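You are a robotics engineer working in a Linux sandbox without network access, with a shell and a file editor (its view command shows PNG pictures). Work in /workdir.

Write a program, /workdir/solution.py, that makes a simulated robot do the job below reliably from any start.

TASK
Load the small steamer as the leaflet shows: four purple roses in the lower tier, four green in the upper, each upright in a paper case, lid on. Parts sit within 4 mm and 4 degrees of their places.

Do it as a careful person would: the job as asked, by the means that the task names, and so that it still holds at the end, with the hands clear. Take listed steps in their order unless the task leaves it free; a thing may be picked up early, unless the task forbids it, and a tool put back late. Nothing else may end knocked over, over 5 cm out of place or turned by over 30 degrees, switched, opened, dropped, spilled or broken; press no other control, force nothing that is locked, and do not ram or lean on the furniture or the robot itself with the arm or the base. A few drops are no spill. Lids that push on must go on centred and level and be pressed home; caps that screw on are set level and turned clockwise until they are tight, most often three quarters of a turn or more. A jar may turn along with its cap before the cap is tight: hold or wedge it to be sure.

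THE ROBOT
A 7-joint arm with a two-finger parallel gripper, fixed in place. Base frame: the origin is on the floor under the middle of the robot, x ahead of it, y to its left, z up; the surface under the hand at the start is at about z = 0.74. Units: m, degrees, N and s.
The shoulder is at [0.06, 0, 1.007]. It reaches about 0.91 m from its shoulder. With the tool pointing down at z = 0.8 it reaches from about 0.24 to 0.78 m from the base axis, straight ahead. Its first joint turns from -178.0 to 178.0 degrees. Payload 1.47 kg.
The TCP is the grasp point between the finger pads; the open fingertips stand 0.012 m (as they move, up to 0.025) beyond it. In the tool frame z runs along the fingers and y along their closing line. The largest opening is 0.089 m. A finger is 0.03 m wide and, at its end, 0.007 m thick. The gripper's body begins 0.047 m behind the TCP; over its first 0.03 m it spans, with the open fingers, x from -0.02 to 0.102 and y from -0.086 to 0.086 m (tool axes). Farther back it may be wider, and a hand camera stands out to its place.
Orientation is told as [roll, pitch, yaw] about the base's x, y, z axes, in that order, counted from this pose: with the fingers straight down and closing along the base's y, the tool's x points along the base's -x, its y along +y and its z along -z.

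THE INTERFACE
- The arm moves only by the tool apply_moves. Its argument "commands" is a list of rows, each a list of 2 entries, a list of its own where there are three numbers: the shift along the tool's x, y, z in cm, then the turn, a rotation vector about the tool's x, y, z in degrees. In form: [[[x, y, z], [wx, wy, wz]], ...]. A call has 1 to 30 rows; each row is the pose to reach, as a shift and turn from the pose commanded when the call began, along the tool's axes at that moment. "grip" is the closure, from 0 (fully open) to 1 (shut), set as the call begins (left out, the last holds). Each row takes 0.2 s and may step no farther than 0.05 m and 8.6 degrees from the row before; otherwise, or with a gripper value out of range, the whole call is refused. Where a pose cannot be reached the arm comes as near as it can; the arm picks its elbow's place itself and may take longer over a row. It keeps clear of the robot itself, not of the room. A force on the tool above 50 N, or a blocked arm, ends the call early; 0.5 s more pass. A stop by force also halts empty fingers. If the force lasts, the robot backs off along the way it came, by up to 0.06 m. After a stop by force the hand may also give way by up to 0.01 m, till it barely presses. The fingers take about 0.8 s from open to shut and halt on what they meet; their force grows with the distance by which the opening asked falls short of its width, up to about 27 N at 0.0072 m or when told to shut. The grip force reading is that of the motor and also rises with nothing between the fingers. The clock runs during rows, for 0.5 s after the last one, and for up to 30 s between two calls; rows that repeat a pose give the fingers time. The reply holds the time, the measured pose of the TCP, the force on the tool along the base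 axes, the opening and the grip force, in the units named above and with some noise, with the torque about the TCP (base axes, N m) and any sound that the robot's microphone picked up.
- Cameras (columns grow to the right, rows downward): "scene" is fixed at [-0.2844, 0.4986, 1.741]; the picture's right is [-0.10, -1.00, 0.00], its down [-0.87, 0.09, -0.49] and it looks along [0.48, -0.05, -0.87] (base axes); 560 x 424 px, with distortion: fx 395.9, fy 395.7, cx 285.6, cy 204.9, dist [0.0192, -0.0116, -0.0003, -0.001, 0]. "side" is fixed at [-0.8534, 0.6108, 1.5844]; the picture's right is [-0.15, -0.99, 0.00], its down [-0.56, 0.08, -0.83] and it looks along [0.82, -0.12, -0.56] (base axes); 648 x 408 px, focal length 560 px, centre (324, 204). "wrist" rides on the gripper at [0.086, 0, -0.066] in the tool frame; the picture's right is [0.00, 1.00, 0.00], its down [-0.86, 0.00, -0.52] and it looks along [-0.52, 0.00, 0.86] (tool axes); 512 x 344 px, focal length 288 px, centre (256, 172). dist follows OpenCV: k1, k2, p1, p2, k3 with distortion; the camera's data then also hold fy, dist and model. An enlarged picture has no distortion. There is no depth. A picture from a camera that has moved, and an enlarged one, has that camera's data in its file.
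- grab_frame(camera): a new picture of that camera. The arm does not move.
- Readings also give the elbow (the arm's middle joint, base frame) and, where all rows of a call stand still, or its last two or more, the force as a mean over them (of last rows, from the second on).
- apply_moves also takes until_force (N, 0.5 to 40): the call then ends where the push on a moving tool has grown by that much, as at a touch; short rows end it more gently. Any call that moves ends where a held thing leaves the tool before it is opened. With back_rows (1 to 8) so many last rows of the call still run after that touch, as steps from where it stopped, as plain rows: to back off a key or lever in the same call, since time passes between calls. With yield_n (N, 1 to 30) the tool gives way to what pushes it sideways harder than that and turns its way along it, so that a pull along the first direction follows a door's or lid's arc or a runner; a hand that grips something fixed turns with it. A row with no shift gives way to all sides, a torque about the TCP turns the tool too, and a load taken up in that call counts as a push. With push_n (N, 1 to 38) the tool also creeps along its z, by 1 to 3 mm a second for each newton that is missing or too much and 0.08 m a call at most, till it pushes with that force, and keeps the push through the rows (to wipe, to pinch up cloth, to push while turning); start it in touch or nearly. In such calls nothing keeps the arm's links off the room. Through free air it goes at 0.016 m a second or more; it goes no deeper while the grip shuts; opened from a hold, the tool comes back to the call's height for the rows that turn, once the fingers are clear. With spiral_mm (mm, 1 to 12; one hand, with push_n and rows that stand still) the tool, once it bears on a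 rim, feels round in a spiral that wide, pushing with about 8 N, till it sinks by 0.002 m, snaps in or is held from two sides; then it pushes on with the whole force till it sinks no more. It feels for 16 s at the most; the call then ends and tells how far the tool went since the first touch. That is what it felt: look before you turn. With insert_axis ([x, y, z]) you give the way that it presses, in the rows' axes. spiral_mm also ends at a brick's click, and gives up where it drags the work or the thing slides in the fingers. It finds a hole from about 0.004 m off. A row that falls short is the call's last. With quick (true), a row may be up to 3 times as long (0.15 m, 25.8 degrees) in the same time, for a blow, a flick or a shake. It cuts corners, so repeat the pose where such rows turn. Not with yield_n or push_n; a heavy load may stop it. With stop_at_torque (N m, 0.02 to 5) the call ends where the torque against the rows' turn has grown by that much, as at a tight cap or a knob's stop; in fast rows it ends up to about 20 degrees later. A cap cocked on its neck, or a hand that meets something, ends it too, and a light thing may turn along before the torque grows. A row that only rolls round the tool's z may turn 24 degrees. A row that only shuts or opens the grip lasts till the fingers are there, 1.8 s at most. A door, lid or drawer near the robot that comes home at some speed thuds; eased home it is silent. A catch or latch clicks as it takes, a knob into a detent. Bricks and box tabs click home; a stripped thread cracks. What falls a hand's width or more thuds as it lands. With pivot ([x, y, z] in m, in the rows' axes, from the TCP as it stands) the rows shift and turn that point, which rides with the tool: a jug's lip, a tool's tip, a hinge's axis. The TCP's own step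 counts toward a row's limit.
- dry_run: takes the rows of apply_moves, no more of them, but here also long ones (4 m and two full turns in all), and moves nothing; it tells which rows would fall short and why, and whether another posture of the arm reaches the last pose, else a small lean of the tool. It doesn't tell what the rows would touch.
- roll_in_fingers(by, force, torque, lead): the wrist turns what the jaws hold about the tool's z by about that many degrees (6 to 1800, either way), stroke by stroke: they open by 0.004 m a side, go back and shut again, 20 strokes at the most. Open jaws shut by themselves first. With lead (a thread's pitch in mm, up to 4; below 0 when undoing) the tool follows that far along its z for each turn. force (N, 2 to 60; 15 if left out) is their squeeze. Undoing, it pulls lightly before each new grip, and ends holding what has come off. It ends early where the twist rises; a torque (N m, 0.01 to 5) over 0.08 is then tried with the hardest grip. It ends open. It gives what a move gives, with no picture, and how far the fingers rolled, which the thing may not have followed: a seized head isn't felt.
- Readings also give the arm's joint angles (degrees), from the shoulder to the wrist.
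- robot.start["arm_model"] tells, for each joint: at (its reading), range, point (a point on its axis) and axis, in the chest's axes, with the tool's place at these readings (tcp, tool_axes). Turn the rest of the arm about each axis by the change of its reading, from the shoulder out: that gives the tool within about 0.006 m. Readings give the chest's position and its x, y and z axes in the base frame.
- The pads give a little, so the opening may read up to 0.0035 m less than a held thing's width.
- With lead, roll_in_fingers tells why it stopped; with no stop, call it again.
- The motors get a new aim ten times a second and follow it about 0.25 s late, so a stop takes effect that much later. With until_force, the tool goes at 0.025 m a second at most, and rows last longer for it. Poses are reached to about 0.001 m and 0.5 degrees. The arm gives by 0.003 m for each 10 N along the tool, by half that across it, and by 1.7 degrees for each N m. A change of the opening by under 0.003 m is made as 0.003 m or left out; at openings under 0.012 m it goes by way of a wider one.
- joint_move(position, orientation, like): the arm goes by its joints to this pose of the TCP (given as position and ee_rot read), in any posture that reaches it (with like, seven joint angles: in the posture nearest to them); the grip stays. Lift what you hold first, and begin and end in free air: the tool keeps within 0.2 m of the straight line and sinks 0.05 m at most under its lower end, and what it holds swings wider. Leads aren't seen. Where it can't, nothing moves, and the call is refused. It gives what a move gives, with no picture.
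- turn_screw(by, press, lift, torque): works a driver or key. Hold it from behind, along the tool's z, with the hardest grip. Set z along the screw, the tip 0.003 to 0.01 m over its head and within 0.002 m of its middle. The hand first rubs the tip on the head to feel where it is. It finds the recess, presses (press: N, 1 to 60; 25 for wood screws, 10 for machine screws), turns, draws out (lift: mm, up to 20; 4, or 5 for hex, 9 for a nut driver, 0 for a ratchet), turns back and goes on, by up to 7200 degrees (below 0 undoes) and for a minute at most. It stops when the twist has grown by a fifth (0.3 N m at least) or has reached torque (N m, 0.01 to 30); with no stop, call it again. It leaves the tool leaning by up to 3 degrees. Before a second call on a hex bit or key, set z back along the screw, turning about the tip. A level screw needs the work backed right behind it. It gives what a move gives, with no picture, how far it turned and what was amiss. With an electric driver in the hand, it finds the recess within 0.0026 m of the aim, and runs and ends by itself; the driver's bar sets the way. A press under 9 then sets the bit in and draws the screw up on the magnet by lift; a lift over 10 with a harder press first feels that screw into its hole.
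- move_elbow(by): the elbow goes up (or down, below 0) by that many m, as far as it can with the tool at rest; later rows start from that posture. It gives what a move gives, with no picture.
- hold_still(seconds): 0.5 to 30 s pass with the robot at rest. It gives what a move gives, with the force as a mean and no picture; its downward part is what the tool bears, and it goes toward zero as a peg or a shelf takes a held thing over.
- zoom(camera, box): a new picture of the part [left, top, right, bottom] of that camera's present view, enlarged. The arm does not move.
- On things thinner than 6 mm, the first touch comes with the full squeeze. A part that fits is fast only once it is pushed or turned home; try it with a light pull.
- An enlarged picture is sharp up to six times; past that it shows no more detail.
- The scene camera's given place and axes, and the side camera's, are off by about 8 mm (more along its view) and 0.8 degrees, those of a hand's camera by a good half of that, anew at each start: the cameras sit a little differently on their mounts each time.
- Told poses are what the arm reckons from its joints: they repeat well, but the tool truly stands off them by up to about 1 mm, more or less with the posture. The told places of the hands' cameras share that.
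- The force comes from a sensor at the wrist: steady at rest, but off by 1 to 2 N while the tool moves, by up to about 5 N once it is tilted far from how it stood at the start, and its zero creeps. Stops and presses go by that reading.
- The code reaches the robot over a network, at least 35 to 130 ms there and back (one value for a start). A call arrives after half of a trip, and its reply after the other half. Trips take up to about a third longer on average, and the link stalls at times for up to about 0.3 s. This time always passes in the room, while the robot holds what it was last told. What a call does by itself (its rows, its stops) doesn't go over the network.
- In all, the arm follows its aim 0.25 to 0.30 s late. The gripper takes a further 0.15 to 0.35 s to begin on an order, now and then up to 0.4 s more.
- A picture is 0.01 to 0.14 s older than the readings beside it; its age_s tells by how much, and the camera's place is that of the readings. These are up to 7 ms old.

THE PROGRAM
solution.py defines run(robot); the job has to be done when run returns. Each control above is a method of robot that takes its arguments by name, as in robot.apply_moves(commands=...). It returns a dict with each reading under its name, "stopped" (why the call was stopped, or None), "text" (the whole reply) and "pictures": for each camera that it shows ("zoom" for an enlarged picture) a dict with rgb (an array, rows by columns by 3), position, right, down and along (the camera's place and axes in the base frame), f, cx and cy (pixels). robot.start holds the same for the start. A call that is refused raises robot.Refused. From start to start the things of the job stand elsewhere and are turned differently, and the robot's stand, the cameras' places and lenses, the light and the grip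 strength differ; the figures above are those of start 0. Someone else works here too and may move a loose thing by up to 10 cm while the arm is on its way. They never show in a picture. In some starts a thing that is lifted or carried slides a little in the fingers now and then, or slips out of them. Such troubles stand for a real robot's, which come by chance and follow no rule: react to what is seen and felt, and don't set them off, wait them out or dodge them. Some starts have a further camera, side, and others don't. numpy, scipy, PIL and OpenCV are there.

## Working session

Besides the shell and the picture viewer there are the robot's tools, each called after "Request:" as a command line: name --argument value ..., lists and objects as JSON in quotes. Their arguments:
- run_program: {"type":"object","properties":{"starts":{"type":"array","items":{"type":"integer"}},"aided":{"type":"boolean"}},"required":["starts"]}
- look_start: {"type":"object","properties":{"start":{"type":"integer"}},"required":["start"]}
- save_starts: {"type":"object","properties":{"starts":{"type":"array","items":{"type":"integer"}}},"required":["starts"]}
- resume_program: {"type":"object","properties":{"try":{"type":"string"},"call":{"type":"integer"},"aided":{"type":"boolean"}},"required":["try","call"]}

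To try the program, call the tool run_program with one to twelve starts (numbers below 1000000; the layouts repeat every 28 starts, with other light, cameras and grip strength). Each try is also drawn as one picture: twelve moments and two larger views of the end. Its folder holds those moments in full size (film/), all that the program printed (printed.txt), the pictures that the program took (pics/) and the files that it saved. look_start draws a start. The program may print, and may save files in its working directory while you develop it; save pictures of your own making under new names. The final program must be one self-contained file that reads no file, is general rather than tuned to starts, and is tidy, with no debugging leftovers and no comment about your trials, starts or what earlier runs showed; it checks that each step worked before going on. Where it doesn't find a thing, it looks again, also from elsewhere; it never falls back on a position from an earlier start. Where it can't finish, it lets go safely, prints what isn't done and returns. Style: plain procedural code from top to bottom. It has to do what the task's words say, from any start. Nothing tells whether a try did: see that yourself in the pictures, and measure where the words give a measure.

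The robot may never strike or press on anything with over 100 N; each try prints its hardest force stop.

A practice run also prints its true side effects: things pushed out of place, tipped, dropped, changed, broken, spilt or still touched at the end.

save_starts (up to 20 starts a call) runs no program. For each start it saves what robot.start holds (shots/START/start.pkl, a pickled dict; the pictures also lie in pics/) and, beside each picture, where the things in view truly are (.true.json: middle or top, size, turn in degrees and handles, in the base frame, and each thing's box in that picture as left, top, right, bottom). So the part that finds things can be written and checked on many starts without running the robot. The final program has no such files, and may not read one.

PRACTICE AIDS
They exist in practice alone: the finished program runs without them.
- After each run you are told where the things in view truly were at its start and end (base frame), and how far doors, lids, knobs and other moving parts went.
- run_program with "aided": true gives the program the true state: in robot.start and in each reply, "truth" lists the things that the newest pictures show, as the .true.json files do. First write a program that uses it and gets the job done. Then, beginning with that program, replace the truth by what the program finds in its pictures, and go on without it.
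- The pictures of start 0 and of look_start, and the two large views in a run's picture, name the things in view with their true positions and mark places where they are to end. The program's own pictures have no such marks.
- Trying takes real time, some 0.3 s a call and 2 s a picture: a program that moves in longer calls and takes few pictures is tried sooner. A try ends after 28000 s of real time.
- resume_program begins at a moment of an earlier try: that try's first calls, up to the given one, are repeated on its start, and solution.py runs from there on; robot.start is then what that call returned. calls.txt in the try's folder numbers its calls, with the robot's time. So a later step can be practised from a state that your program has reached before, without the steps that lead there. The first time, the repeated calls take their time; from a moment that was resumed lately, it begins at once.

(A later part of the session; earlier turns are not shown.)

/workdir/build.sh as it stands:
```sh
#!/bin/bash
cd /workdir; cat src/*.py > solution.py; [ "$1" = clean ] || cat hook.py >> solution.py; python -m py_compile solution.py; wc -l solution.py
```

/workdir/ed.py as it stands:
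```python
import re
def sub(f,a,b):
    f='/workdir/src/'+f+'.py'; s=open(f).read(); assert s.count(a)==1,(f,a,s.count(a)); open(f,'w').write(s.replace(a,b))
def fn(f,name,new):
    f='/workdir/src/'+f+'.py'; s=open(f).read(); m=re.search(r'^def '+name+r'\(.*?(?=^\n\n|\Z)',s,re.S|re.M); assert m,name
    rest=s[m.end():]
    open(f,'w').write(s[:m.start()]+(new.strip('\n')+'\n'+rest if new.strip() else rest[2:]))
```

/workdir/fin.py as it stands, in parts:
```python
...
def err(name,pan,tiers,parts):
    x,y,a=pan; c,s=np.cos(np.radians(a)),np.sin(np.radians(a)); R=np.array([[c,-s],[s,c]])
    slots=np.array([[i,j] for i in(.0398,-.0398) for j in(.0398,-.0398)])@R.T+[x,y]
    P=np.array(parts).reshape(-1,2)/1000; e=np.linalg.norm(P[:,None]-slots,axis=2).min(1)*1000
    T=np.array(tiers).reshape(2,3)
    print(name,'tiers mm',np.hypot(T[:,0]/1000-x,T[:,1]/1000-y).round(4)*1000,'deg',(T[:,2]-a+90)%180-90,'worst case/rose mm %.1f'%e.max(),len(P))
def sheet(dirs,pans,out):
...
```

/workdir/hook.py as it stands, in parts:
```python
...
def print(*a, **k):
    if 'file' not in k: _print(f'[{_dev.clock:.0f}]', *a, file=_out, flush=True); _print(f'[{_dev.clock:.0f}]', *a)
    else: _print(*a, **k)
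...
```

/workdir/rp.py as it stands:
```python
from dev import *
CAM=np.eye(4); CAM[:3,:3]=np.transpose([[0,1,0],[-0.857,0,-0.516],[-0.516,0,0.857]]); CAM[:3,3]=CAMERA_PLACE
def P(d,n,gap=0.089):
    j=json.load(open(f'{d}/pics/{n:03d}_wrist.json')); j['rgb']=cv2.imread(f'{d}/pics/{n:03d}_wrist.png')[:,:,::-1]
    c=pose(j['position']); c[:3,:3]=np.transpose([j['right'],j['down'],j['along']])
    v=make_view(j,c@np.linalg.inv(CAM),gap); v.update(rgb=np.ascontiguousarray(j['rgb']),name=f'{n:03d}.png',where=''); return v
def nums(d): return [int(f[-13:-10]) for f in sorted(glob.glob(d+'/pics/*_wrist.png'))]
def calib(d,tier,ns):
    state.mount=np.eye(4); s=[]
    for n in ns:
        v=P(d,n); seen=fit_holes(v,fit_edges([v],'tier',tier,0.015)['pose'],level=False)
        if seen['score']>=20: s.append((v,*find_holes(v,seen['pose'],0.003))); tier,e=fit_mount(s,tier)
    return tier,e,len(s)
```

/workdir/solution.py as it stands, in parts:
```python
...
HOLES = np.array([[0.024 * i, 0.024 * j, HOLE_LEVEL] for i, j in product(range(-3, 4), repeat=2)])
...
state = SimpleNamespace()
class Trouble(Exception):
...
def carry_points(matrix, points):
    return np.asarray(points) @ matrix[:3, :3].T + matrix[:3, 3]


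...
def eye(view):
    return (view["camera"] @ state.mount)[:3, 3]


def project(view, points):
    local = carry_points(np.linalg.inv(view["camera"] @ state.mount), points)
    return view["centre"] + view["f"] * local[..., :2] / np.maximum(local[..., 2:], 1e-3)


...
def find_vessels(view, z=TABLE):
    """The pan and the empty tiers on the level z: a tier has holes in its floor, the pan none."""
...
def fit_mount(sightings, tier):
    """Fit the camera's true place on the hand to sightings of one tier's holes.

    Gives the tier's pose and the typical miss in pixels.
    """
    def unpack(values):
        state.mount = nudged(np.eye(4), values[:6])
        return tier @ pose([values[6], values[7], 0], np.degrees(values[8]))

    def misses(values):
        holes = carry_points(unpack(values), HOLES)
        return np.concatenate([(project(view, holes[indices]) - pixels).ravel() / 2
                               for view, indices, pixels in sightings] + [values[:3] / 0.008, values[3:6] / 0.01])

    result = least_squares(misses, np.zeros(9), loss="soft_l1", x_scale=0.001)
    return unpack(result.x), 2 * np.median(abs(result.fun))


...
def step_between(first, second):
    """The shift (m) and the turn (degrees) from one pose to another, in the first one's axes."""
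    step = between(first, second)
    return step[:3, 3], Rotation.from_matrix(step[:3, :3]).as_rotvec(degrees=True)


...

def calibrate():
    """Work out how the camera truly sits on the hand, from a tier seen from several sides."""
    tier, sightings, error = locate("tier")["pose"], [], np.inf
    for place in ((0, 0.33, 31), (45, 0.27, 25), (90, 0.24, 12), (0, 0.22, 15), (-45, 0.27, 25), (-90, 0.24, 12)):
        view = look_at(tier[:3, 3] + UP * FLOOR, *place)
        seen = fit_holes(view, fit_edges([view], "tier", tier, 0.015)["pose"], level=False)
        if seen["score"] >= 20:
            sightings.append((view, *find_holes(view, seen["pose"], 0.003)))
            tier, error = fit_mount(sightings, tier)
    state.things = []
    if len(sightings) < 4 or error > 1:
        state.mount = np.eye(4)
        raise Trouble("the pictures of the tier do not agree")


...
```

```bash
cd /workdir && python3 - <<'E'
from ed import *
sub('c_sq',"    Gives the tier's pose and the typical miss in pixels.\n","    Gives the tier's pose and the typical miss, in pixels, of the sighting that fits worst.\n")
sub('c_sq',"""    return unpack(result.x), 2 * np.median(abs(result.fun))
""","""    fitted = unpack(result.x)
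    return fitted, max(np.median(abs(project(view, carry_points(fitted, HOLES[indices])) - pixels))
                       for view, indices, pixels in sightings)
""")
import glob
f=[x for x in glob.glob('src/*.py') if 'def calibrate' in open(x).read()][0][4:-3]
sub(f,'''    """Work out how the camera truly sits on the hand, from a tier seen from several sides."""
''','''    """Work out how the camera truly sits on the hand, from a tier seen from several sides.

    A tier that is moved meanwhile shows as pictures that disagree, or as a camera far off its told axes.
    """
''')
sub(f,"""    if len(sightings) < 4 or error > 1:
""","""    if len(sightings) < 5 or error > 1 or np.linalg.norm(step_between(np.eye(4), state.mount)[1]) > 3:
""")
E
./build.sh clean && diff -r src_053 src; python3 -m pyflakes solution.py 2>/dev/null; awk 'length>120' solution.py | wc -l; cp -r src src_055
cat > g4.py <<'E'
from rp import *
import solution as S, types
for d in ('runs/054_start158','runs/054_start159','runs/050_start116','runs/054_start153','runs/054_start155'):
    S.state.mount=np.eye(4); state.mount=np.eye(4); S.state.white=state.white=np.array([5.2,5.1,5.0]); ns=nums(d)
    for k in range(1,10):
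        t=[x for x in find_vessels(P(d,ns[k])) if x['kind']=='tier']
        if t: break
    it=iter(ns[k+1:k+7]); S.locate=lambda kind:t[0]; S.look_at=lambda *a:P(d,next(it))
    try: S.calibrate(); print(d,'accepted',S.state.mount[:3,3].round(4))
    except S.Trouble as e: print(d,'refused:',e)
E
python3 g4.py
```

```text
1605 solution.py
diff -r src_053/c_sq.py src/c_sq.py
155c155
<     Gives the tier's pose and the typical miss in pixels.
---
>     Gives the tier's pose and the typical miss, in pixels, of the sighting that fits worst.
167c167,169
<     return unpack(result.x), 2 * np.median(abs(result.fun))
---
>     fitted = unpack(result.x)
>     return fitted, max(np.median(abs(project(view, carry_points(fitted, HOLES[indices])) - pixels))
>                        for view, indices, pixels in sightings)
diff -r src_053/e_move.py src/e_move.py
295c295,298
<     """Work out how the camera truly sits on the hand, from a tier seen from several sides."""
---
>     """Work out how the camera truly sits on the hand, from a tier seen from several sides.
> 
>     A tier that is moved meanwhile shows as pictures that disagree, or as a camera far off its told axes.
>     """
304c307
<     if len(sightings) < 4 or error > 1:
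---
>     if len(sightings) < 5 or error > 1 or np.linalg.norm(step_between(np.eye(4), state.mount)[1]) > 3:
0
runs/054_start158 refused: the pictures of the tier do not agree
runs/054_start159 refused: the pictures of the tier do not agree
runs/050_start116 refused: the pictures of the tier do not agree
runs/054_start153 accepted [-0.   -0.01  0.  ]
runs/054_start155 accepted [-0.   -0.    0.02]
```

Request:
run_program --starts '[158,164,165,166,168,169,170,172,177,181,186,187]'

```text
start 158: the program ran to its end; ended at 1297 s after 654 calls; force stops 0; side effects: none; picture: runs/055_start158/film.png
truly, at the start (base frame, m): small steamer pan middle [0.533, 0.433, 0.77], turned 47.0 degrees; small steamer tier middle [0.295, 0.698, 0.776], turned -43.0 degrees; paper case middle [0.348, 0.515, 0.748], turned 120.0 degrees; purple dough rose middle [0.431, 0.163, 0.758], turned 128.0 degrees; paper case middle [0.264, 0.473, 0.748], turned -13.0 degrees; purple dough rose middle [0.543, 0.169, 0.758], turned -138.0 degrees; paper case middle [0.185, 0.552, 0.748], turned -14.0 degrees; purple dough rose middle [0.648, 0.1, 0.758], turned -131.0 degrees; paper case middle [0.096, 0.688, 0.748], turned -24.0 degrees; purple dough rose middle [0.804, 0.102, 0.758], turned 177.0 degrees; small steamer tier middle [0.68, 0.248, 0.776], turned -45.0 degrees; paper case middle [0.207, 0.353, 0.748], turned -148.0 degrees; green dough rose middle [0.515, 0.074, 0.758], turned 58.0 degrees; paper case middle [0.159, 0.461, 0.748], turned -39.0 degrees; green dough rose middle [0.628, -0.085, 0.758], turned 2.0 degrees; paper case middle [0.048, 0.526, 0.748], turned -26.0 degrees
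truly, at the end (base frame, m): small steamer pan middle [0.534, 0.434, 0.77], turned 47.0 degrees; small steamer tier middle [0.533, 0.434, 0.886], turned -133.0 degrees; paper case middle [0.531, 0.489, 0.812], turned 154.0 degrees; purple dough rose middle [0.535, 0.378, 0.825], turned -163.0 degrees; paper case middle [0.53, 0.489, 0.873], turned 81.0 degrees; purple dough rose middle [0.53, 0.49, 0.825], turned -107.0 degrees; paper case middle [0.535, 0.376, 0.812], turned 162.0 degrees; purple dough rose middle [0.477, 0.431, 0.825], turned 175.0 degrees; paper case middle [0.589, 0.435, 0.812], turned -96.0 degrees; purple dough rose middle [0.59, 0.435, 0.825], turned 169.0 degrees; small steamer tier middle [0.532, 0.434, 0.825], turned 47.0 degrees; paper case middle [0.477, 0.429, 0.873], turned 44.0 degrees; green dough rose middle [0.477, 0.431, 0.886], turned 163.0 degrees; paper case middle [0.535, 0.377, 0.873], turned -137.0 degrees; green dough rose middle [0.531, 0.489, 0.886], turned 107.0 degrees; paper case middle [0.476, 0.431, 0.812], turned 127.0 degrees
Setback: the paper case is not in the hand
Setback: the purple rose is not in the hand
Setback: the purple rose has moved
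The steamer is loaded.

start 164: the program ran to its end; ended at 1214 s after 542 calls; force stops 0; side effects: none; picture: runs/055_start164/film.png
truly, at the start (base frame, m): small steamer pan middle [0.434, 0.519, 0.77], turned -47.0 degrees; small steamer tier middle [0.146, 0.81, 0.776], turned -61.0 degrees; paper case middle [0.329, 0.724, 0.748], turned 122.0 degrees; purple dough rose middle [0.416, 0.282, 0.758], turned -158.0 degrees; paper case middle [0.056, 0.499, 0.748], turned 98.0 degrees; purple dough rose middle [0.511, 0.244, 0.758], turned 114.0 degrees; paper case middle [0.089, 0.623, 0.748], turned 23.0 degrees; purple dough rose middle [0.737, 0.066, 0.758], turned -45.0 degrees; paper case middle [0.225, 0.551, 0.748], turned -137.0 degrees; purple dough rose middle [0.695, 0.126, 0.758], turned 100.0 degrees; small steamer tier middle [0.639, 0.335, 0.776], turned -52.0 degrees; paper case middle [0.124, 0.441, 0.748], turned -42.0 degrees; green dough rose middle [0.567, 0.128, 0.758], turned 130.0 degrees; paper case middle [-0.069, 0.609, 0.748], turned 5.0 degrees; green dough rose middle [0.414, 0.183, 0.758], turned -68.0 degrees; paper case middle [-0.006, 0.557, 0.748], turned 131.0 degrees
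truly, at the end (base frame, m): small steamer pan middle [0.434, 0.519, 0.77], turned -47.0 degrees; small steamer tier middle [0.434, 0.519, 0.886], turned -46.0 degrees; paper case middle [0.435, 0.574, 0.812], turned 133.0 degrees; purple dough rose middle [0.431, 0.463, 0.825], turned 131.0 degrees; paper case middle [0.377, 0.52, 0.873], turned 127.0 degrees; purple dough rose middle [0.378, 0.52, 0.825], turned -48.0 degrees; paper case middle [0.379, 0.521, 0.812], turned 142.0 degrees; purple dough rose middle [0.435, 0.574, 0.825], turned 76.0 degrees; paper case middle [0.435, 0.574, 0.873], turned -75.0 degrees; purple dough rose middle [0.49, 0.518, 0.825], turned 91.0 degrees; small steamer tier middle [0.434, 0.519, 0.825], turned -47.0 degrees; paper case middle [0.432, 0.463, 0.873], turned 72.0 degrees; green dough rose middle [0.434, 0.575, 0.886], turned 162.0 degrees; paper case middle [0.432, 0.463, 0.812], turned 127.0 degrees; green dough rose middle [0.433, 0.463, 0.886], turned 19.0 degrees; paper case middle [0.49, 0.519, 0.873], turned -12.0 degrees
Setback: the purple rose has slid in the fingers
Setback: the green rose has moved
Setback: the green rose is not in the hand
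The steamer is loaded.

start 165: the program ran to its end; ended at 1094 s after 507 calls; force stops 0; side effects: none; picture: runs/055_start165/film.png
truly, at the start (base frame, m): small steamer pan middle [0.553, 0.408, 0.77], turned -47.0 degrees; small steamer tier middle [0.323, 0.63, 0.776], turned -37.0 degrees; paper case middle [0.315, 0.401, 0.748], turned -64.0 degrees; purple dough rose middle [0.596, 0.209, 0.758], turned 42.0 degrees; paper case middle [0.254, 0.49, 0.748], turned -34.0 degrees; purple dough rose middle [0.517, 0.179, 0.758], turned 33.0 degrees; paper case middle [0.197, 0.549, 0.748], turned 36.0 degrees; purple dough rose middle [0.69, 0.149, 0.758], turned 98.0 degrees; paper case middle [0.132, 0.746, 0.748], turned 44.0 degrees; purple dough rose middle [0.74, -0.112, 0.758], turned 20.0 degrees; small steamer tier middle [0.876, 0.175, 0.776], turned 135.0 degrees; paper case middle [0.24, 0.341, 0.748], turned 130.0 degrees; green dough rose middle [0.699, 0.311, 0.758], turned 115.0 degrees; paper case middle [0.198, 0.421, 0.748], turned -57.0 degrees; green dough rose middle [0.453, 0.121, 0.758], turned 119.0 degrees; paper case middle [0.123, 0.471, 0.748], turned -6.0 degrees
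truly, at the end (base frame, m): small steamer pan middle [0.553, 0.408, 0.77], turned -47.0 degrees; small steamer tier middle [0.553, 0.407, 0.886], turned -48.0 degrees; paper case middle [0.609, 0.405, 0.873], turned -61.0 degrees; purple dough rose middle [0.551, 0.351, 0.825], turned -87.0 degrees; paper case middle [0.496, 0.409, 0.812], turned 127.0 degrees; purple dough rose middle [0.497, 0.408, 0.825], turned 128.0 degrees; paper case middle [0.551, 0.351, 0.812], turned -70.0 degrees; purple dough rose middle [0.555, 0.464, 0.825], turned 159.0 degrees; paper case middle [0.609, 0.405, 0.812], turned -36.0 degrees; purple dough rose middle [0.608, 0.406, 0.825], turned 24.0 degrees; small steamer tier middle [0.553, 0.408, 0.825], turned 133.0 degrees; paper case middle [0.497, 0.409, 0.873], turned -41.0 degrees; green dough rose middle [0.557, 0.463, 0.886], turned 106.0 degrees; paper case middle [0.55, 0.351, 0.873], turned -148.0 degrees; green dough rose middle [0.498, 0.409, 0.886], turned 77.0 degrees; paper case middle [0.556, 0.463, 0.873], turned 63.0 degrees
Setback: the paper case has moved
The steamer is loaded.

start 166: the program ran to its end; ended at 1151 s after 559 calls; force stops 0; side effects: none; picture: runs/055_start166/film.png
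truly, at the start (base frame, m): small steamer pan middle [0.551, 0.456, 0.77], turned -41.0 degrees; small steamer tier middle [0.366, 0.703, 0.776], turned -46.0 degrees; paper case middle [0.352, 0.44, 0.748], turned -41.0 degrees; purple dough rose middle [0.673, -0.044, 0.758], turned 125.0 degrees; paper case middle [0.319, 0.537, 0.748], turned -4.0 degrees; purple dough rose middle [0.625, 0.091, 0.758], turned -9.0 degrees; paper case middle [0.236, 0.593, 0.748], turned -2.0 degrees; purple dough rose middle [0.705, 0.041, 0.758], turned -157.0 degrees; paper case middle [0.163, 0.656, 0.748], turned -44.0 degrees; purple dough rose middle [0.84, 0.024, 0.758], turned -137.0 degrees; small steamer tier middle [0.737, 0.251, 0.776], turned -37.0 degrees; paper case middle [0.247, 0.479, 0.748], turned -46.0 degrees; green dough rose middle [0.484, 0.153, 0.758], turned -77.0 degrees; paper case middle [0.193, 0.411, 0.748], turned 27.0 degrees; green dough rose middle [0.795, -0.088, 0.758], turned 151.0 degrees; paper case middle [0.12, 0.513, 0.748], turned 144.0 degrees
truly, at the end (base frame, m): small steamer pan middle [0.551, 0.456, 0.77], turned -41.0 degrees; small steamer tier middle [0.552, 0.458, 0.886], turned -41.0 degrees; paper case middle [0.608, 0.459, 0.873], turned -8.0 degrees; purple dough rose middle [0.555, 0.4, 0.825], turned 51.0 degrees; paper case middle [0.497, 0.452, 0.812], turned 149.0 degrees; purple dough rose middle [0.496, 0.452, 0.825], turned 42.0 degrees; paper case middle [0.547, 0.513, 0.812], turned 49.0 degrees; purple dough rose middle [0.548, 0.513, 0.825], turned -67.0 degrees; paper case middle [0.608, 0.46, 0.812], turned -92.0 degrees; purple dough rose middle [0.606, 0.46, 0.825], turned -131.0 degrees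; small steamer tier middle [0.551, 0.457, 0.825], turned -41.0 degrees; paper case middle [0.555, 0.4, 0.873], turned -156.0 degrees; green dough rose middle [0.496, 0.453, 0.886], turned 28.0 degrees; paper case middle [0.497, 0.453, 0.873], turned -147.0 degrees; green dough rose middle [0.609, 0.46, 0.886], turned 165.0 degrees; paper case middle [0.548, 0.513, 0.873], turned -140.0 degrees
Setback: the paper case is not in the hand
The steamer is loaded.

start 168: the program ran to its end; ended at 1124 s after 541 calls; force stops 0; side effects: none; picture: runs/055_start168/film.png
truly, at the start (base frame, m): small steamer pan middle [0.443, 0.487, 0.77], turned -47.0 degrees; small steamer tier middle [0.266, 0.668, 0.776], turned -46.0 degrees; paper case middle [0.237, 0.494, 0.748], turned -39.0 degrees; purple dough rose middle [0.51, 0.216, 0.758], turned -8.0 degrees; paper case middle [0.17, 0.541, 0.748], turned -28.0 degrees; purple dough rose middle [0.714, 0.087, 0.758], turned 23.0 degrees; paper case middle [0.08, 0.644, 0.748], turned -166.0 degrees; purple dough rose middle [0.667, -0.064, 0.758], turned -56.0 degrees; paper case middle [-0.014, 0.777, 0.748], turned 145.0 degrees; purple dough rose middle [0.552, 0.125, 0.758], turned 76.0 degrees; small steamer tier middle [0.665, 0.267, 0.776], turned -41.0 degrees; paper case middle [0.138, 0.458, 0.748], turned -56.0 degrees; green dough rose middle [0.414, 0.225, 0.758], turned 73.0 degrees; paper case middle [0.107, 0.797, 0.748], turned -64.0 degrees; green dough rose middle [0.449, 0.112, 0.758], turned 57.0 degrees; paper case middle [0.032, 0.52, 0.748], turned -29.0 degrees
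truly, at the end (base frame, m): small steamer pan middle [0.443, 0.487, 0.77], turned -47.0 degrees; small steamer tier middle [0.443, 0.489, 0.886], turned -47.0 degrees; paper case middle [0.387, 0.489, 0.873], turned 106.0 degrees; purple dough rose middle [0.44, 0.431, 0.825], turned -50.0 degrees; paper case middle [0.445, 0.545, 0.873], turned -54.0 degrees; purple dough rose middle [0.445, 0.542, 0.825], turned 106.0 degrees; paper case middle [0.387, 0.489, 0.812], turned -68.0 degrees; purple dough rose middle [0.498, 0.486, 0.825], turned -53.0 degrees; paper case middle [0.444, 0.543, 0.812], turned 140.0 degrees; purple dough rose middle [0.388, 0.489, 0.825], turned -78.0 degrees; small steamer tier middle [0.443, 0.487, 0.825], turned -47.0 degrees; paper case middle [0.441, 0.432, 0.873], turned -155.0 degrees; green dough rose middle [0.386, 0.489, 0.886], turned 24.0 degrees; paper case middle [0.498, 0.486, 0.812], turned -112.0 degrees; green dough rose middle [0.442, 0.432, 0.886], turned 92.0 degrees; paper case middle [0.499, 0.486, 0.873], turned 180.0 degrees
Setback: the paper case has moved
Setback: the purple rose has slid in the fingers
The steamer is loaded.

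start 169: the program ran to its end; ended at 1051 s after 476 calls; force stops 0; side effects: none; picture: runs/055_start169/film.png
truly, at the start (base frame, m): small steamer pan middle [0.671, -0.029, 0.77], turned -84.0 degrees; small steamer tier middle [0.661, 0.239, 0.776], turned -89.0 degrees; paper case middle [0.5, 0.118, 0.748], turned -88.0 degrees; purple dough rose middle [0.603, -0.207, 0.758], turned 121.0 degrees; paper case middle [0.513, 0.201, 0.748], turned -79.0 degrees; purple dough rose middle [0.714, -0.202, 0.758], turned 116.0 degrees; paper case middle [0.487, 0.296, 0.748], turned -79.0 degrees; purple dough rose middle [0.553, -0.397, 0.758], turned -66.0 degrees; paper case middle [0.496, 0.526, 0.748], turned -140.0 degrees; purple dough rose middle [0.491, -0.186, 0.758], turned -10.0 degrees; small steamer tier middle [0.737, -0.447, 0.776], turned 85.0 degrees; paper case middle [0.39, 0.147, 0.748], turned -102.0 degrees; green dough rose middle [0.453, -0.275, 0.758], turned -142.0 degrees; paper case middle [0.683, 0.416, 0.748], turned -46.0 degrees; green dough rose middle [0.368, -0.224, 0.758], turned -134.0 degrees; paper case middle [0.398, 0.24, 0.748], turned -66.0 degrees
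truly, at the end (base frame, m): small steamer pan middle [0.671, -0.029, 0.77], turned -84.0 degrees; small steamer tier middle [0.672, -0.03, 0.886], turned -85.0 degrees; paper case middle [0.707, 0.013, 0.873], turned 17.0 degrees; purple dough rose middle [0.636, -0.073, 0.825], turned 110.0 degrees; paper case middle [0.714, -0.065, 0.873], turned 138.0 degrees; paper case middle [0.636, -0.072, 0.812], turned 179.0 degrees; purple dough rose middle [0.708, 0.012, 0.825], turned 41.0 degrees; paper case middle [0.708, 0.014, 0.812], turned -140.0 degrees; purple dough rose middle [0.629, 0.007, 0.825], turned 88.0 degrees; small steamer tier middle [0.672, -0.03, 0.825], turned 95.0 degrees; paper case middle [0.628, 0.006, 0.873], turned 97.0 degrees; green dough rose middle [0.636, -0.074, 0.886], turned -178.0 degrees; paper case middle [0.715, -0.065, 0.812], turned -170.0 degrees; green dough rose middle [0.628, 0.006, 0.886], turned -6.0 degrees; paper case middle [0.635, -0.073, 0.873], turned -157.0 degrees; green dough rose middle [0.714, -0.066, 0.886], turned -98.0 degrees
The steamer is loaded.

start 170: the program ran to its end; ended at 1161 s after 547 calls; force stops 0; side effects: none; picture: runs/055_start170/film.png
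truly, at the start (base frame, m): small steamer pan middle [0.595, 0.458, 0.77], turned -45.0 degrees; small steamer tier middle [0.392, 0.614, 0.776], turned -43.0 degrees; paper case middle [0.332, 0.437, 0.748], turned -41.0 degrees; purple dough rose middle [0.677, 0.028, 0.758], turned 148.0 degrees; paper case middle [0.292, 0.512, 0.748], turned -37.0 degrees; purple dough rose middle [0.634, 0.184, 0.758], turned -53.0 degrees; paper case middle [0.219, 0.585, 0.748], turned -11.0 degrees; purple dough rose middle [0.872, 0.121, 0.758], turned 55.0 degrees; paper case middle [0.031, 0.66, 0.748], turned 21.0 degrees; purple dough rose middle [0.837, 0.055, 0.758], turned 44.0 degrees; small steamer tier middle [0.752, 0.25, 0.776], turned -45.0 degrees; paper case middle [0.248, 0.414, 0.748], turned -144.0 degrees; green dough rose middle [0.565, 0.224, 0.758], turned -80.0 degrees; paper case middle [0.242, 0.742, 0.748], turned 130.0 degrees; green dough rose middle [0.501, 0.132, 0.758], turned 127.0 degrees; paper case middle [0.146, 0.495, 0.748], turned -7.0 degrees
truly, at the end (base frame, m): small steamer pan middle [0.595, 0.458, 0.77], turned -45.0 degrees; small steamer tier middle [0.596, 0.457, 0.886], turned -45.0 degrees; paper case middle [0.596, 0.514, 0.873], turned 56.0 degrees; purple dough rose middle [0.596, 0.401, 0.825], turned 62.0 degrees; paper case middle [0.651, 0.458, 0.873], turned -147.0 degrees; purple dough rose middle [0.54, 0.457, 0.825], turned -18.0 degrees; paper case middle [0.54, 0.457, 0.812], turned 103.0 degrees; purple dough rose middle [0.597, 0.513, 0.825], turned 149.0 degrees; paper case middle [0.596, 0.403, 0.812], turned -161.0 degrees; purple dough rose middle [0.651, 0.459, 0.825], turned 36.0 degrees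; small steamer tier middle [0.595, 0.458, 0.825], turned -45.0 degrees; paper case middle [0.54, 0.457, 0.873], turned 21.0 degrees; green dough rose middle [0.596, 0.401, 0.886], turned -40.0 degrees; paper case middle [0.652, 0.458, 0.812], turned 13.0 degrees; green dough rose middle [0.54, 0.457, 0.886], turned -139.0 degrees; paper case middle [0.596, 0.401, 0.873], turned -177.0 degrees
Setback: the purple rose is not in the hand
Setback: the green rose is not in the hand
The steamer is loaded.

start 172: the program ran to its end; ended at 1126 s after 543 calls; force stops 0; side effects: none; picture: runs/055_start172/film.png
truly, at the start (base frame, m): small steamer pan middle [0.525, 0.513, 0.77], turned -44.0 degrees; small steamer tier middle [0.327, 0.674, 0.776], turned -45.0 degrees; paper case middle [0.461, 0.182, 0.748], turned -156.0 degrees; purple dough rose middle [0.605, 0.264, 0.758], turned 19.0 degrees; paper case middle [0.021, 0.697, 0.748], turned -52.0 degrees; purple dough rose middle [0.638, 0.082, 0.758], turned -124.0 degrees; paper case middle [0.13, 0.745, 0.748], turned 77.0 degrees; purple dough rose middle [0.664, 0.156, 0.758], turned -150.0 degrees; paper case middle [0.155, 0.592, 0.748], turned 40.0 degrees; purple dough rose middle [0.741, 0.119, 0.758], turned -80.0 degrees; small steamer tier middle [0.864, 0.249, 0.776], turned 138.0 degrees; paper case middle [0.26, 0.415, 0.748], turned -87.0 degrees; green dough rose middle [0.721, 0.401, 0.758], turned -162.0 degrees; paper case middle [0.322, 0.489, 0.748], turned -41.0 degrees; green dough rose middle [0.524, 0.123, 0.758], turned 91.0 degrees; paper case middle [-0.032, 0.626, 0.748], turned -47.0 degrees
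truly, at the end (base frame, m): small steamer pan middle [0.524, 0.513, 0.77], turned -45.0 degrees; small steamer tier middle [0.525, 0.514, 0.886], turned -46.0 degrees; paper case middle [0.524, 0.458, 0.873], turned 160.0 degrees; purple dough rose middle [0.467, 0.513, 0.825], turned 49.0 degrees; paper case middle [0.581, 0.514, 0.812], turned -137.0 degrees; purple dough rose middle [0.523, 0.457, 0.825], turned 139.0 degrees; paper case middle [0.524, 0.569, 0.812], turned 110.0 degrees; purple dough rose middle [0.58, 0.511, 0.825], turned 166.0 degrees; paper case middle [0.523, 0.457, 0.812], turned -127.0 degrees; purple dough rose middle [0.524, 0.569, 0.825], turned 13.0 degrees; small steamer tier middle [0.524, 0.514, 0.825], turned 135.0 degrees; paper case middle [0.468, 0.515, 0.873], turned -40.0 degrees; green dough rose middle [0.525, 0.57, 0.886], turned -117.0 degrees; paper case middle [0.582, 0.512, 0.873], turned -29.0 degrees; green dough rose middle [0.524, 0.457, 0.886], turned 121.0 degrees; paper case middle [0.469, 0.513, 0.812], turned 37.0 degrees
Setback: the paper case has moved
Setback: the purple rose is not in the hand
The steamer is loaded.

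start 177: the program ran to its end; ended at 1198 s after 550 calls; force stops 0; side effects: none; picture: runs/055_start177/film.png
truly, at the start (base frame, m): small steamer pan middle [0.525, 0.417, 0.77], turned -43.0 degrees; small steamer tier middle [0.303, 0.758, 0.776], turned -146.0 degrees; paper case middle [0.14, 0.443, 0.748], turned -156.0 degrees; purple dough rose middle [0.582, 0.157, 0.758], turned -146.0 degrees; paper case middle [0.169, 0.539, 0.748], turned 102.0 degrees; purple dough rose middle [0.616, -0.013, 0.758], turned 142.0 degrees; paper case middle [-0.08, 0.637, 0.748], turned -143.0 degrees; purple dough rose middle [0.798, -0.08, 0.758], turned 150.0 degrees; paper case middle [0.092, 0.601, 0.748], turned -7.0 degrees; purple dough rose middle [0.715, 0.066, 0.758], turned -146.0 degrees; small steamer tier middle [0.783, 0.233, 0.776], turned -42.0 degrees; paper case middle [0.204, 0.366, 0.748], turned -33.0 degrees; green dough rose middle [0.519, 0.207, 0.758], turned 23.0 degrees; paper case middle [0.342, 0.516, 0.748], turned -71.0 degrees; green dough rose middle [0.422, 0.156, 0.758], turned 29.0 degrees; paper case middle [0.012, 0.554, 0.748], turned 27.0 degrees
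truly, at the end (base frame, m): small steamer pan middle [0.525, 0.417, 0.77], turned -43.0 degrees; small steamer tier middle [0.526, 0.417, 0.886], turned 136.0 degrees; paper case middle [0.525, 0.361, 0.873], turned -36.0 degrees; purple dough rose middle [0.469, 0.415, 0.825], turned -79.0 degrees; paper case middle [0.525, 0.474, 0.873], turned 162.0 degrees; purple dough rose middle [0.527, 0.361, 0.825], turned 31.0 degrees; paper case middle [0.525, 0.475, 0.812], turned -153.0 degrees; purple dough rose middle [0.583, 0.419, 0.825], turned 162.0 degrees; paper case middle [0.527, 0.362, 0.812], turned -146.0 degrees; purple dough rose middle [0.524, 0.475, 0.825], turned -66.0 degrees; small steamer tier middle [0.525, 0.417, 0.825], turned -44.0 degrees; paper case middle [0.469, 0.416, 0.873], turned 4.0 degrees; green dough rose middle [0.524, 0.473, 0.886], turned 132.0 degrees; paper case middle [0.469, 0.415, 0.812], turned 87.0 degrees; green dough rose middle [0.47, 0.416, 0.886], turned 98.0 degrees; paper case middle [0.581, 0.417, 0.873], turned -17.0 degrees
Setback: the green rose has slid in the fingers
The steamer is loaded.

start 181: the program ran to its end; ended at 1001 s after 464 calls; force stops 0; side effects: none; picture: runs/055_start181/film.png
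truly, at the start (base frame, m): small steamer pan middle [0.475, 0.418, 0.77], turned -57.0 degrees; small steamer tier middle [0.265, 0.592, 0.776], turned -50.0 degrees; paper case middle [-0.036, 0.527, 0.748], turned -84.0 degrees; purple dough rose middle [0.515, 0.08, 0.758], turned -18.0 degrees; paper case middle [0.229, 0.393, 0.748], turned 41.0 degrees; purple dough rose middle [0.479, 0.169, 0.758], turned -25.0 degrees; paper case middle [0.183, 0.808, 0.748], turned -2.0 degrees; purple dough rose middle [0.658, -0.15, 0.758], turned 12.0 degrees; paper case middle [0.112, 0.529, 0.748], turned 17.0 degrees; purple dough rose middle [0.581, 0.037, 0.758], turned -16.0 degrees; small steamer tier middle [0.646, 0.215, 0.776], turned -45.0 degrees; paper case middle [0.158, 0.313, 0.748], turned 70.0 degrees; green dough rose middle [0.534, -0.053, 0.758], turned 31.0 degrees; paper case middle [0.135, 0.406, 0.748], turned -41.0 degrees; green dough rose middle [0.759, 0.07, 0.758], turned 92.0 degrees; paper case middle [0.034, 0.47, 0.748], turned -122.0 degrees
truly, at the end (base frame, m): small steamer pan middle [0.475, 0.418, 0.77], turned -57.0 degrees; small steamer tier middle [0.474, 0.419, 0.886], turned -57.0 degrees; paper case middle [0.42, 0.43, 0.812], turned -68.0 degrees; purple dough rose middle [0.419, 0.431, 0.825], turned 84.0 degrees; paper case middle [0.529, 0.407, 0.873], turned 38.0 degrees; purple dough rose middle [0.462, 0.363, 0.825], turned 47.0 degrees; paper case middle [0.529, 0.407, 0.812], turned -79.0 degrees; purple dough rose middle [0.487, 0.474, 0.825], turned 103.0 degrees; paper case middle [0.461, 0.363, 0.812], turned -116.0 degrees; purple dough rose middle [0.53, 0.405, 0.825], turned 7.0 degrees; small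 steamer tier middle [0.475, 0.419, 0.825], turned 123.0 degrees; paper case middle [0.462, 0.363, 0.873], turned 171.0 degrees; green dough rose middle [0.42, 0.43, 0.886], turned -97.0 degrees; paper case middle [0.42, 0.43, 0.873], turned 123.0 degrees; green dough rose middle [0.486, 0.474, 0.886], turned 163.0 degrees; paper case middle [0.486, 0.474, 0.873], turned 155.0 degrees
The steamer is loaded.

start 186: the program ran to its end; ended at 1131 s after 559 calls; force stops 0; side effects: none; picture: runs/055_start186/film.png
truly, at the start (base frame, m): small steamer pan middle [0.533, 0.433, 0.77], turned 47.0 degrees; small steamer tier middle [0.295, 0.698, 0.776], turned -43.0 degrees; paper case middle [0.348, 0.515, 0.748], turned 120.0 degrees; purple dough rose middle [0.431, 0.163, 0.758], turned 128.0 degrees; paper case middle [0.264, 0.473, 0.748], turned -13.0 degrees; purple dough rose middle [0.543, 0.169, 0.758], turned -138.0 degrees; paper case middle [0.185, 0.552, 0.748], turned -14.0 degrees; purple dough rose middle [0.648, 0.1, 0.758], turned -131.0 degrees; paper case middle [0.096, 0.688, 0.748], turned -24.0 degrees; purple dough rose middle [0.804, 0.102, 0.758], turned 177.0 degrees; small steamer tier middle [0.68, 0.248, 0.776], turned -45.0 degrees; paper case middle [0.207, 0.353, 0.748], turned -148.0 degrees; green dough rose middle [0.515, 0.074, 0.758], turned 58.0 degrees; paper case middle [0.159, 0.461, 0.748], turned -39.0 degrees; green dough rose middle [0.629, -0.085, 0.758], turned 2.0 degrees; paper case middle [0.048, 0.526, 0.748], turned -26.0 degrees
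truly, at the end (base frame, m): small steamer pan middle [0.533, 0.433, 0.77], turned 47.0 degrees; small steamer tier middle [0.533, 0.433, 0.886], turned -132.0 degrees; paper case middle [0.536, 0.377, 0.812], turned -20.0 degrees; purple dough rose middle [0.477, 0.43, 0.825], turned -168.0 degrees; paper case middle [0.531, 0.488, 0.873], turned 82.0 degrees; purple dough rose middle [0.536, 0.376, 0.825], turned -69.0 degrees; paper case middle [0.476, 0.429, 0.812], turned 141.0 degrees; purple dough rose middle [0.53, 0.489, 0.825], turned -44.0 degrees; paper case middle [0.589, 0.436, 0.812], turned -83.0 degrees; purple dough rose middle [0.591, 0.436, 0.825], turned 170.0 degrees; small steamer tier middle [0.534, 0.433, 0.825], turned 48.0 degrees; paper case middle [0.477, 0.429, 0.873], turned 52.0 degrees; green dough rose middle [0.477, 0.428, 0.886], turned 44.0 degrees; paper case middle [0.536, 0.377, 0.873], turned 92.0 degrees; green dough rose middle [0.529, 0.489, 0.886], turned 106.0 degrees; paper case middle [0.588, 0.436, 0.873], turned 133.0 degrees
Setback: the paper case is not in the hand
Setback: the lid is not in the hand
The steamer is loaded.

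start 187: the program ran to its end; ended at 1392 s after 659 calls; force stops 0; side effects: none; picture: runs/055_start187/film.png
truly, at the start (base frame, m): small steamer pan middle [0.696, -0.043, 0.77], turned 96.0 degrees; small steamer tier middle [0.67, 0.231, 0.776], turned -100.0 degrees; paper case middle [0.447, 0.112, 0.748], turned -96.0 degrees; purple dough rose middle [0.714, -0.25, 0.758], turned -122.0 degrees; paper case middle [0.51, 0.259, 0.748], turned -77.0 degrees; purple dough rose middle [0.587, -0.259, 0.758], turned 110.0 degrees; paper case middle [0.342, 0.114, 0.748], turned -70.0 degrees; purple dough rose middle [0.416, -0.42, 0.758], turned 38.0 degrees; paper case middle [0.421, 0.496, 0.748], turned -115.0 degrees; purple dough rose middle [0.515, -0.418, 0.758], turned -155.0 degrees; small steamer tier middle [0.737, -0.452, 0.776], turned -111.0 degrees; paper case middle [0.513, 0.344, 0.748], turned 74.0 degrees; green dough rose middle [0.468, -0.153, 0.758], turned 179.0 degrees; paper case middle [0.583, 0.441, 0.748], turned -1.0 degrees; green dough rose middle [0.405, -0.178, 0.758], turned -75.0 degrees; paper case middle [0.413, 0.294, 0.748], turned -49.0 degrees
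truly, at the end (base frame, m): small steamer pan middle [0.696, -0.043, 0.77], turned 96.0 degrees; small steamer tier middle [0.698, -0.043, 0.886], turned -85.0 degrees; paper case middle [0.659, -0.086, 0.873], turned -164.0 degrees; purple dough rose middle [0.738, -0.079, 0.825], turned -155.0 degrees; paper case middle [0.739, -0.078, 0.873], turned 138.0 degrees; purple dough rose middle [0.66, -0.086, 0.825], turned 7.0 degrees; paper case middle [0.653, -0.008, 0.873], turned 143.0 degrees; purple dough rose middle [0.652, -0.01, 0.825], turned 127.0 degrees; paper case middle [0.733, 0.002, 0.873], turned -74.0 degrees; purple dough rose middle [0.731, -0.002, 0.825], turned -32.0 degrees; small steamer tier middle [0.696, -0.044, 0.825], turned -85.0 degrees; paper case middle [0.732, 0.0, 0.812], turned 156.0 degrees; green dough rose middle [0.661, -0.086, 0.886], turned 150.0 degrees; paper case middle [0.738, -0.079, 0.812], turned -76.0 degrees; green dough rose middle [0.652, -0.008, 0.886], turned 48.0 degrees; paper case middle [0.653, -0.008, 0.812], turned -6.0 degrees
Setback: the paper case is not in the hand
Setback: the paper case has moved
Setback: the paper case has slid in the fingers
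Setback: the purple rose is not in the hand
Setback: the green rose is not in the hand
The steamer is loaded.
```

```bash
cd /workdir && cat > f55.py <<'E'
from fin import *
D={
158:((.534,.434,47),[533,434,-133,532,434,47],[531,489,535,378,530,489,530,490,535,376,477,431,589,435,590,435,477,429,477,431,535,377,531,489,476,431]),
164:((.434,.519,-47),[434,519,-46,434,519,-47],[435,574,431,463,377,520,378,520,379,521,435,574,435,574,490,518,432,463,434,575,432,463,433,463,490,519]),
165:((.553,.408,-47),[553,407,-48,553,408,133],[609,405,551,351,496,409,497,408,551,351,555,464,609,405,608,406,497,409,557,463,550,351,498,409,556,463]),
166:((.551,.456,-41),[552,458,-41,551,457,-41],[608,459,555,400,497,452,496,452,547,513,548,513,608,460,606,460,555,400,496,453,497,453,609,460,548,513]),
168:((.443,.487,-47),[443,489,-47,443,487,-47],[387,489,440,431,445,545,445,542,387,489,498,486,444,543,388,489,441,432,386,489,498,486,442,432,499,486]),
169:((.671,-.029,-84),[672,-30,-85,672,-30,95],[707,13,636,-73,714,-65,636,-72,708,12,708,14,629,7,628,6,636,-74,715,-65,628,6,635,-73,714,-66]),
170:((.595,.458,-45),[596,457,-45,595,458,-45],[596,514,596,401,651,458,540,457,540,457,597,513,596,403,651,459,540,457,596,401,652,458,540,457,596,401]),
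172:((.524,.513,-45),[525,514,-46,524,514,135],[524,458,467,513,581,514,523,457,524,569,580,511,523,457,524,569,468,515,525,570,582,512,524,457,469,513]),
177:((.525,.417,-43),[526,417,136,525,417,-44],[525,361,469,415,525,474,527,361,525,475,583,419,527,362,524,475,469,416,524,473,469,415,470,416,581,417]),
181:((.475,.418,-57),[474,419,-57,475,419,123],[420,430,419,431,529,407,462,363,529,407,487,474,461,363,530,405,462,363,420,430,420,430,486,474,486,474]),
186:((.533,.433,47),[533,433,-132,534,433,48],[536,377,477,430,531,488,536,376,476,429,530,489,589,436,591,436,477,429,477,428,536,377,529,489,588,436]),
187:((.696,-.043,96),[698,-43,-85,696,-44,-85],[659,-86,738,-79,739,-78,660,-86,653,-8,652,-10,733,2,731,-2,732,0,661,-86,738,-79,652,-8,653,-8])}
for k,v in D.items(): err(k,*v)
sheet([f'runs/055_start{k}' for k in D],[v[0] for v in D.values()],'v/end55.png')
E
python3 f55.py
cat > g5.py <<'E'
from rp import *
for k in (158,186):
    d=f'runs/055_start{k}'; state.mount=np.eye(4); state.white=np.array([5.2,5.1,5.0]); ns=nums(d)
    for j in range(1,10):
        t=[x for x in find_vessels(P(d,ns[j])) if x['kind']=='tier']
        if t: break
    r=calib(d,t[0]['pose'],ns[j+1:j+7]); print(k,t[0]['pose'][:2,3]*1000,r[0][:2,3]*1000,r[1:],np.degrees(Rotation.from_matrix(state.mount[:3,:3]).magnitude()))
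E
python3 g5.py
```

```text
158 tiers mm [1. 2.] deg [0 0] worst case/rose mm 3.1 13
164 tiers mm [0. 0.] deg [1 0] worst case/rose mm 2.0 13
165 tiers mm [1. 0.] deg [-1  0] worst case/rose mm 2.4 13
166 tiers mm [2.2 1. ] deg [0 0] worst case/rose mm 2.3 13
168 tiers mm [2. 0.] deg [0 0] worst case/rose mm 1.7 13
169 tiers mm [1.4 1.4] deg [-1 -1] worst case/rose mm 3.2 13
170 tiers mm [1.4 0. ] deg [0 0] worst case/rose mm 2.4 13
172 tiers mm [1.4 1. ] deg [-1  0] worst case/rose mm 2.0 13
177 tiers mm [1. 0.] deg [-1 -1] worst case/rose mm 2.6 13
181 tiers mm [1.4 1. ] deg [0 0] worst case/rose mm 2.3 13
186 tiers mm [0. 1.] deg [1 1] worst case/rose mm 3.0 13
187 tiers mm [2. 1.] deg [-1 -1] worst case/rose mm 2.8 13
158 [287.15 701.01] [295.17 698.47] (np.float64(0.2761691338204102), 6) 1.044953940772753
186 [676.48 247.57] [679.65 248.2 ] (np.float64(0.2968489284797613), 6) 0.603872390989447
```

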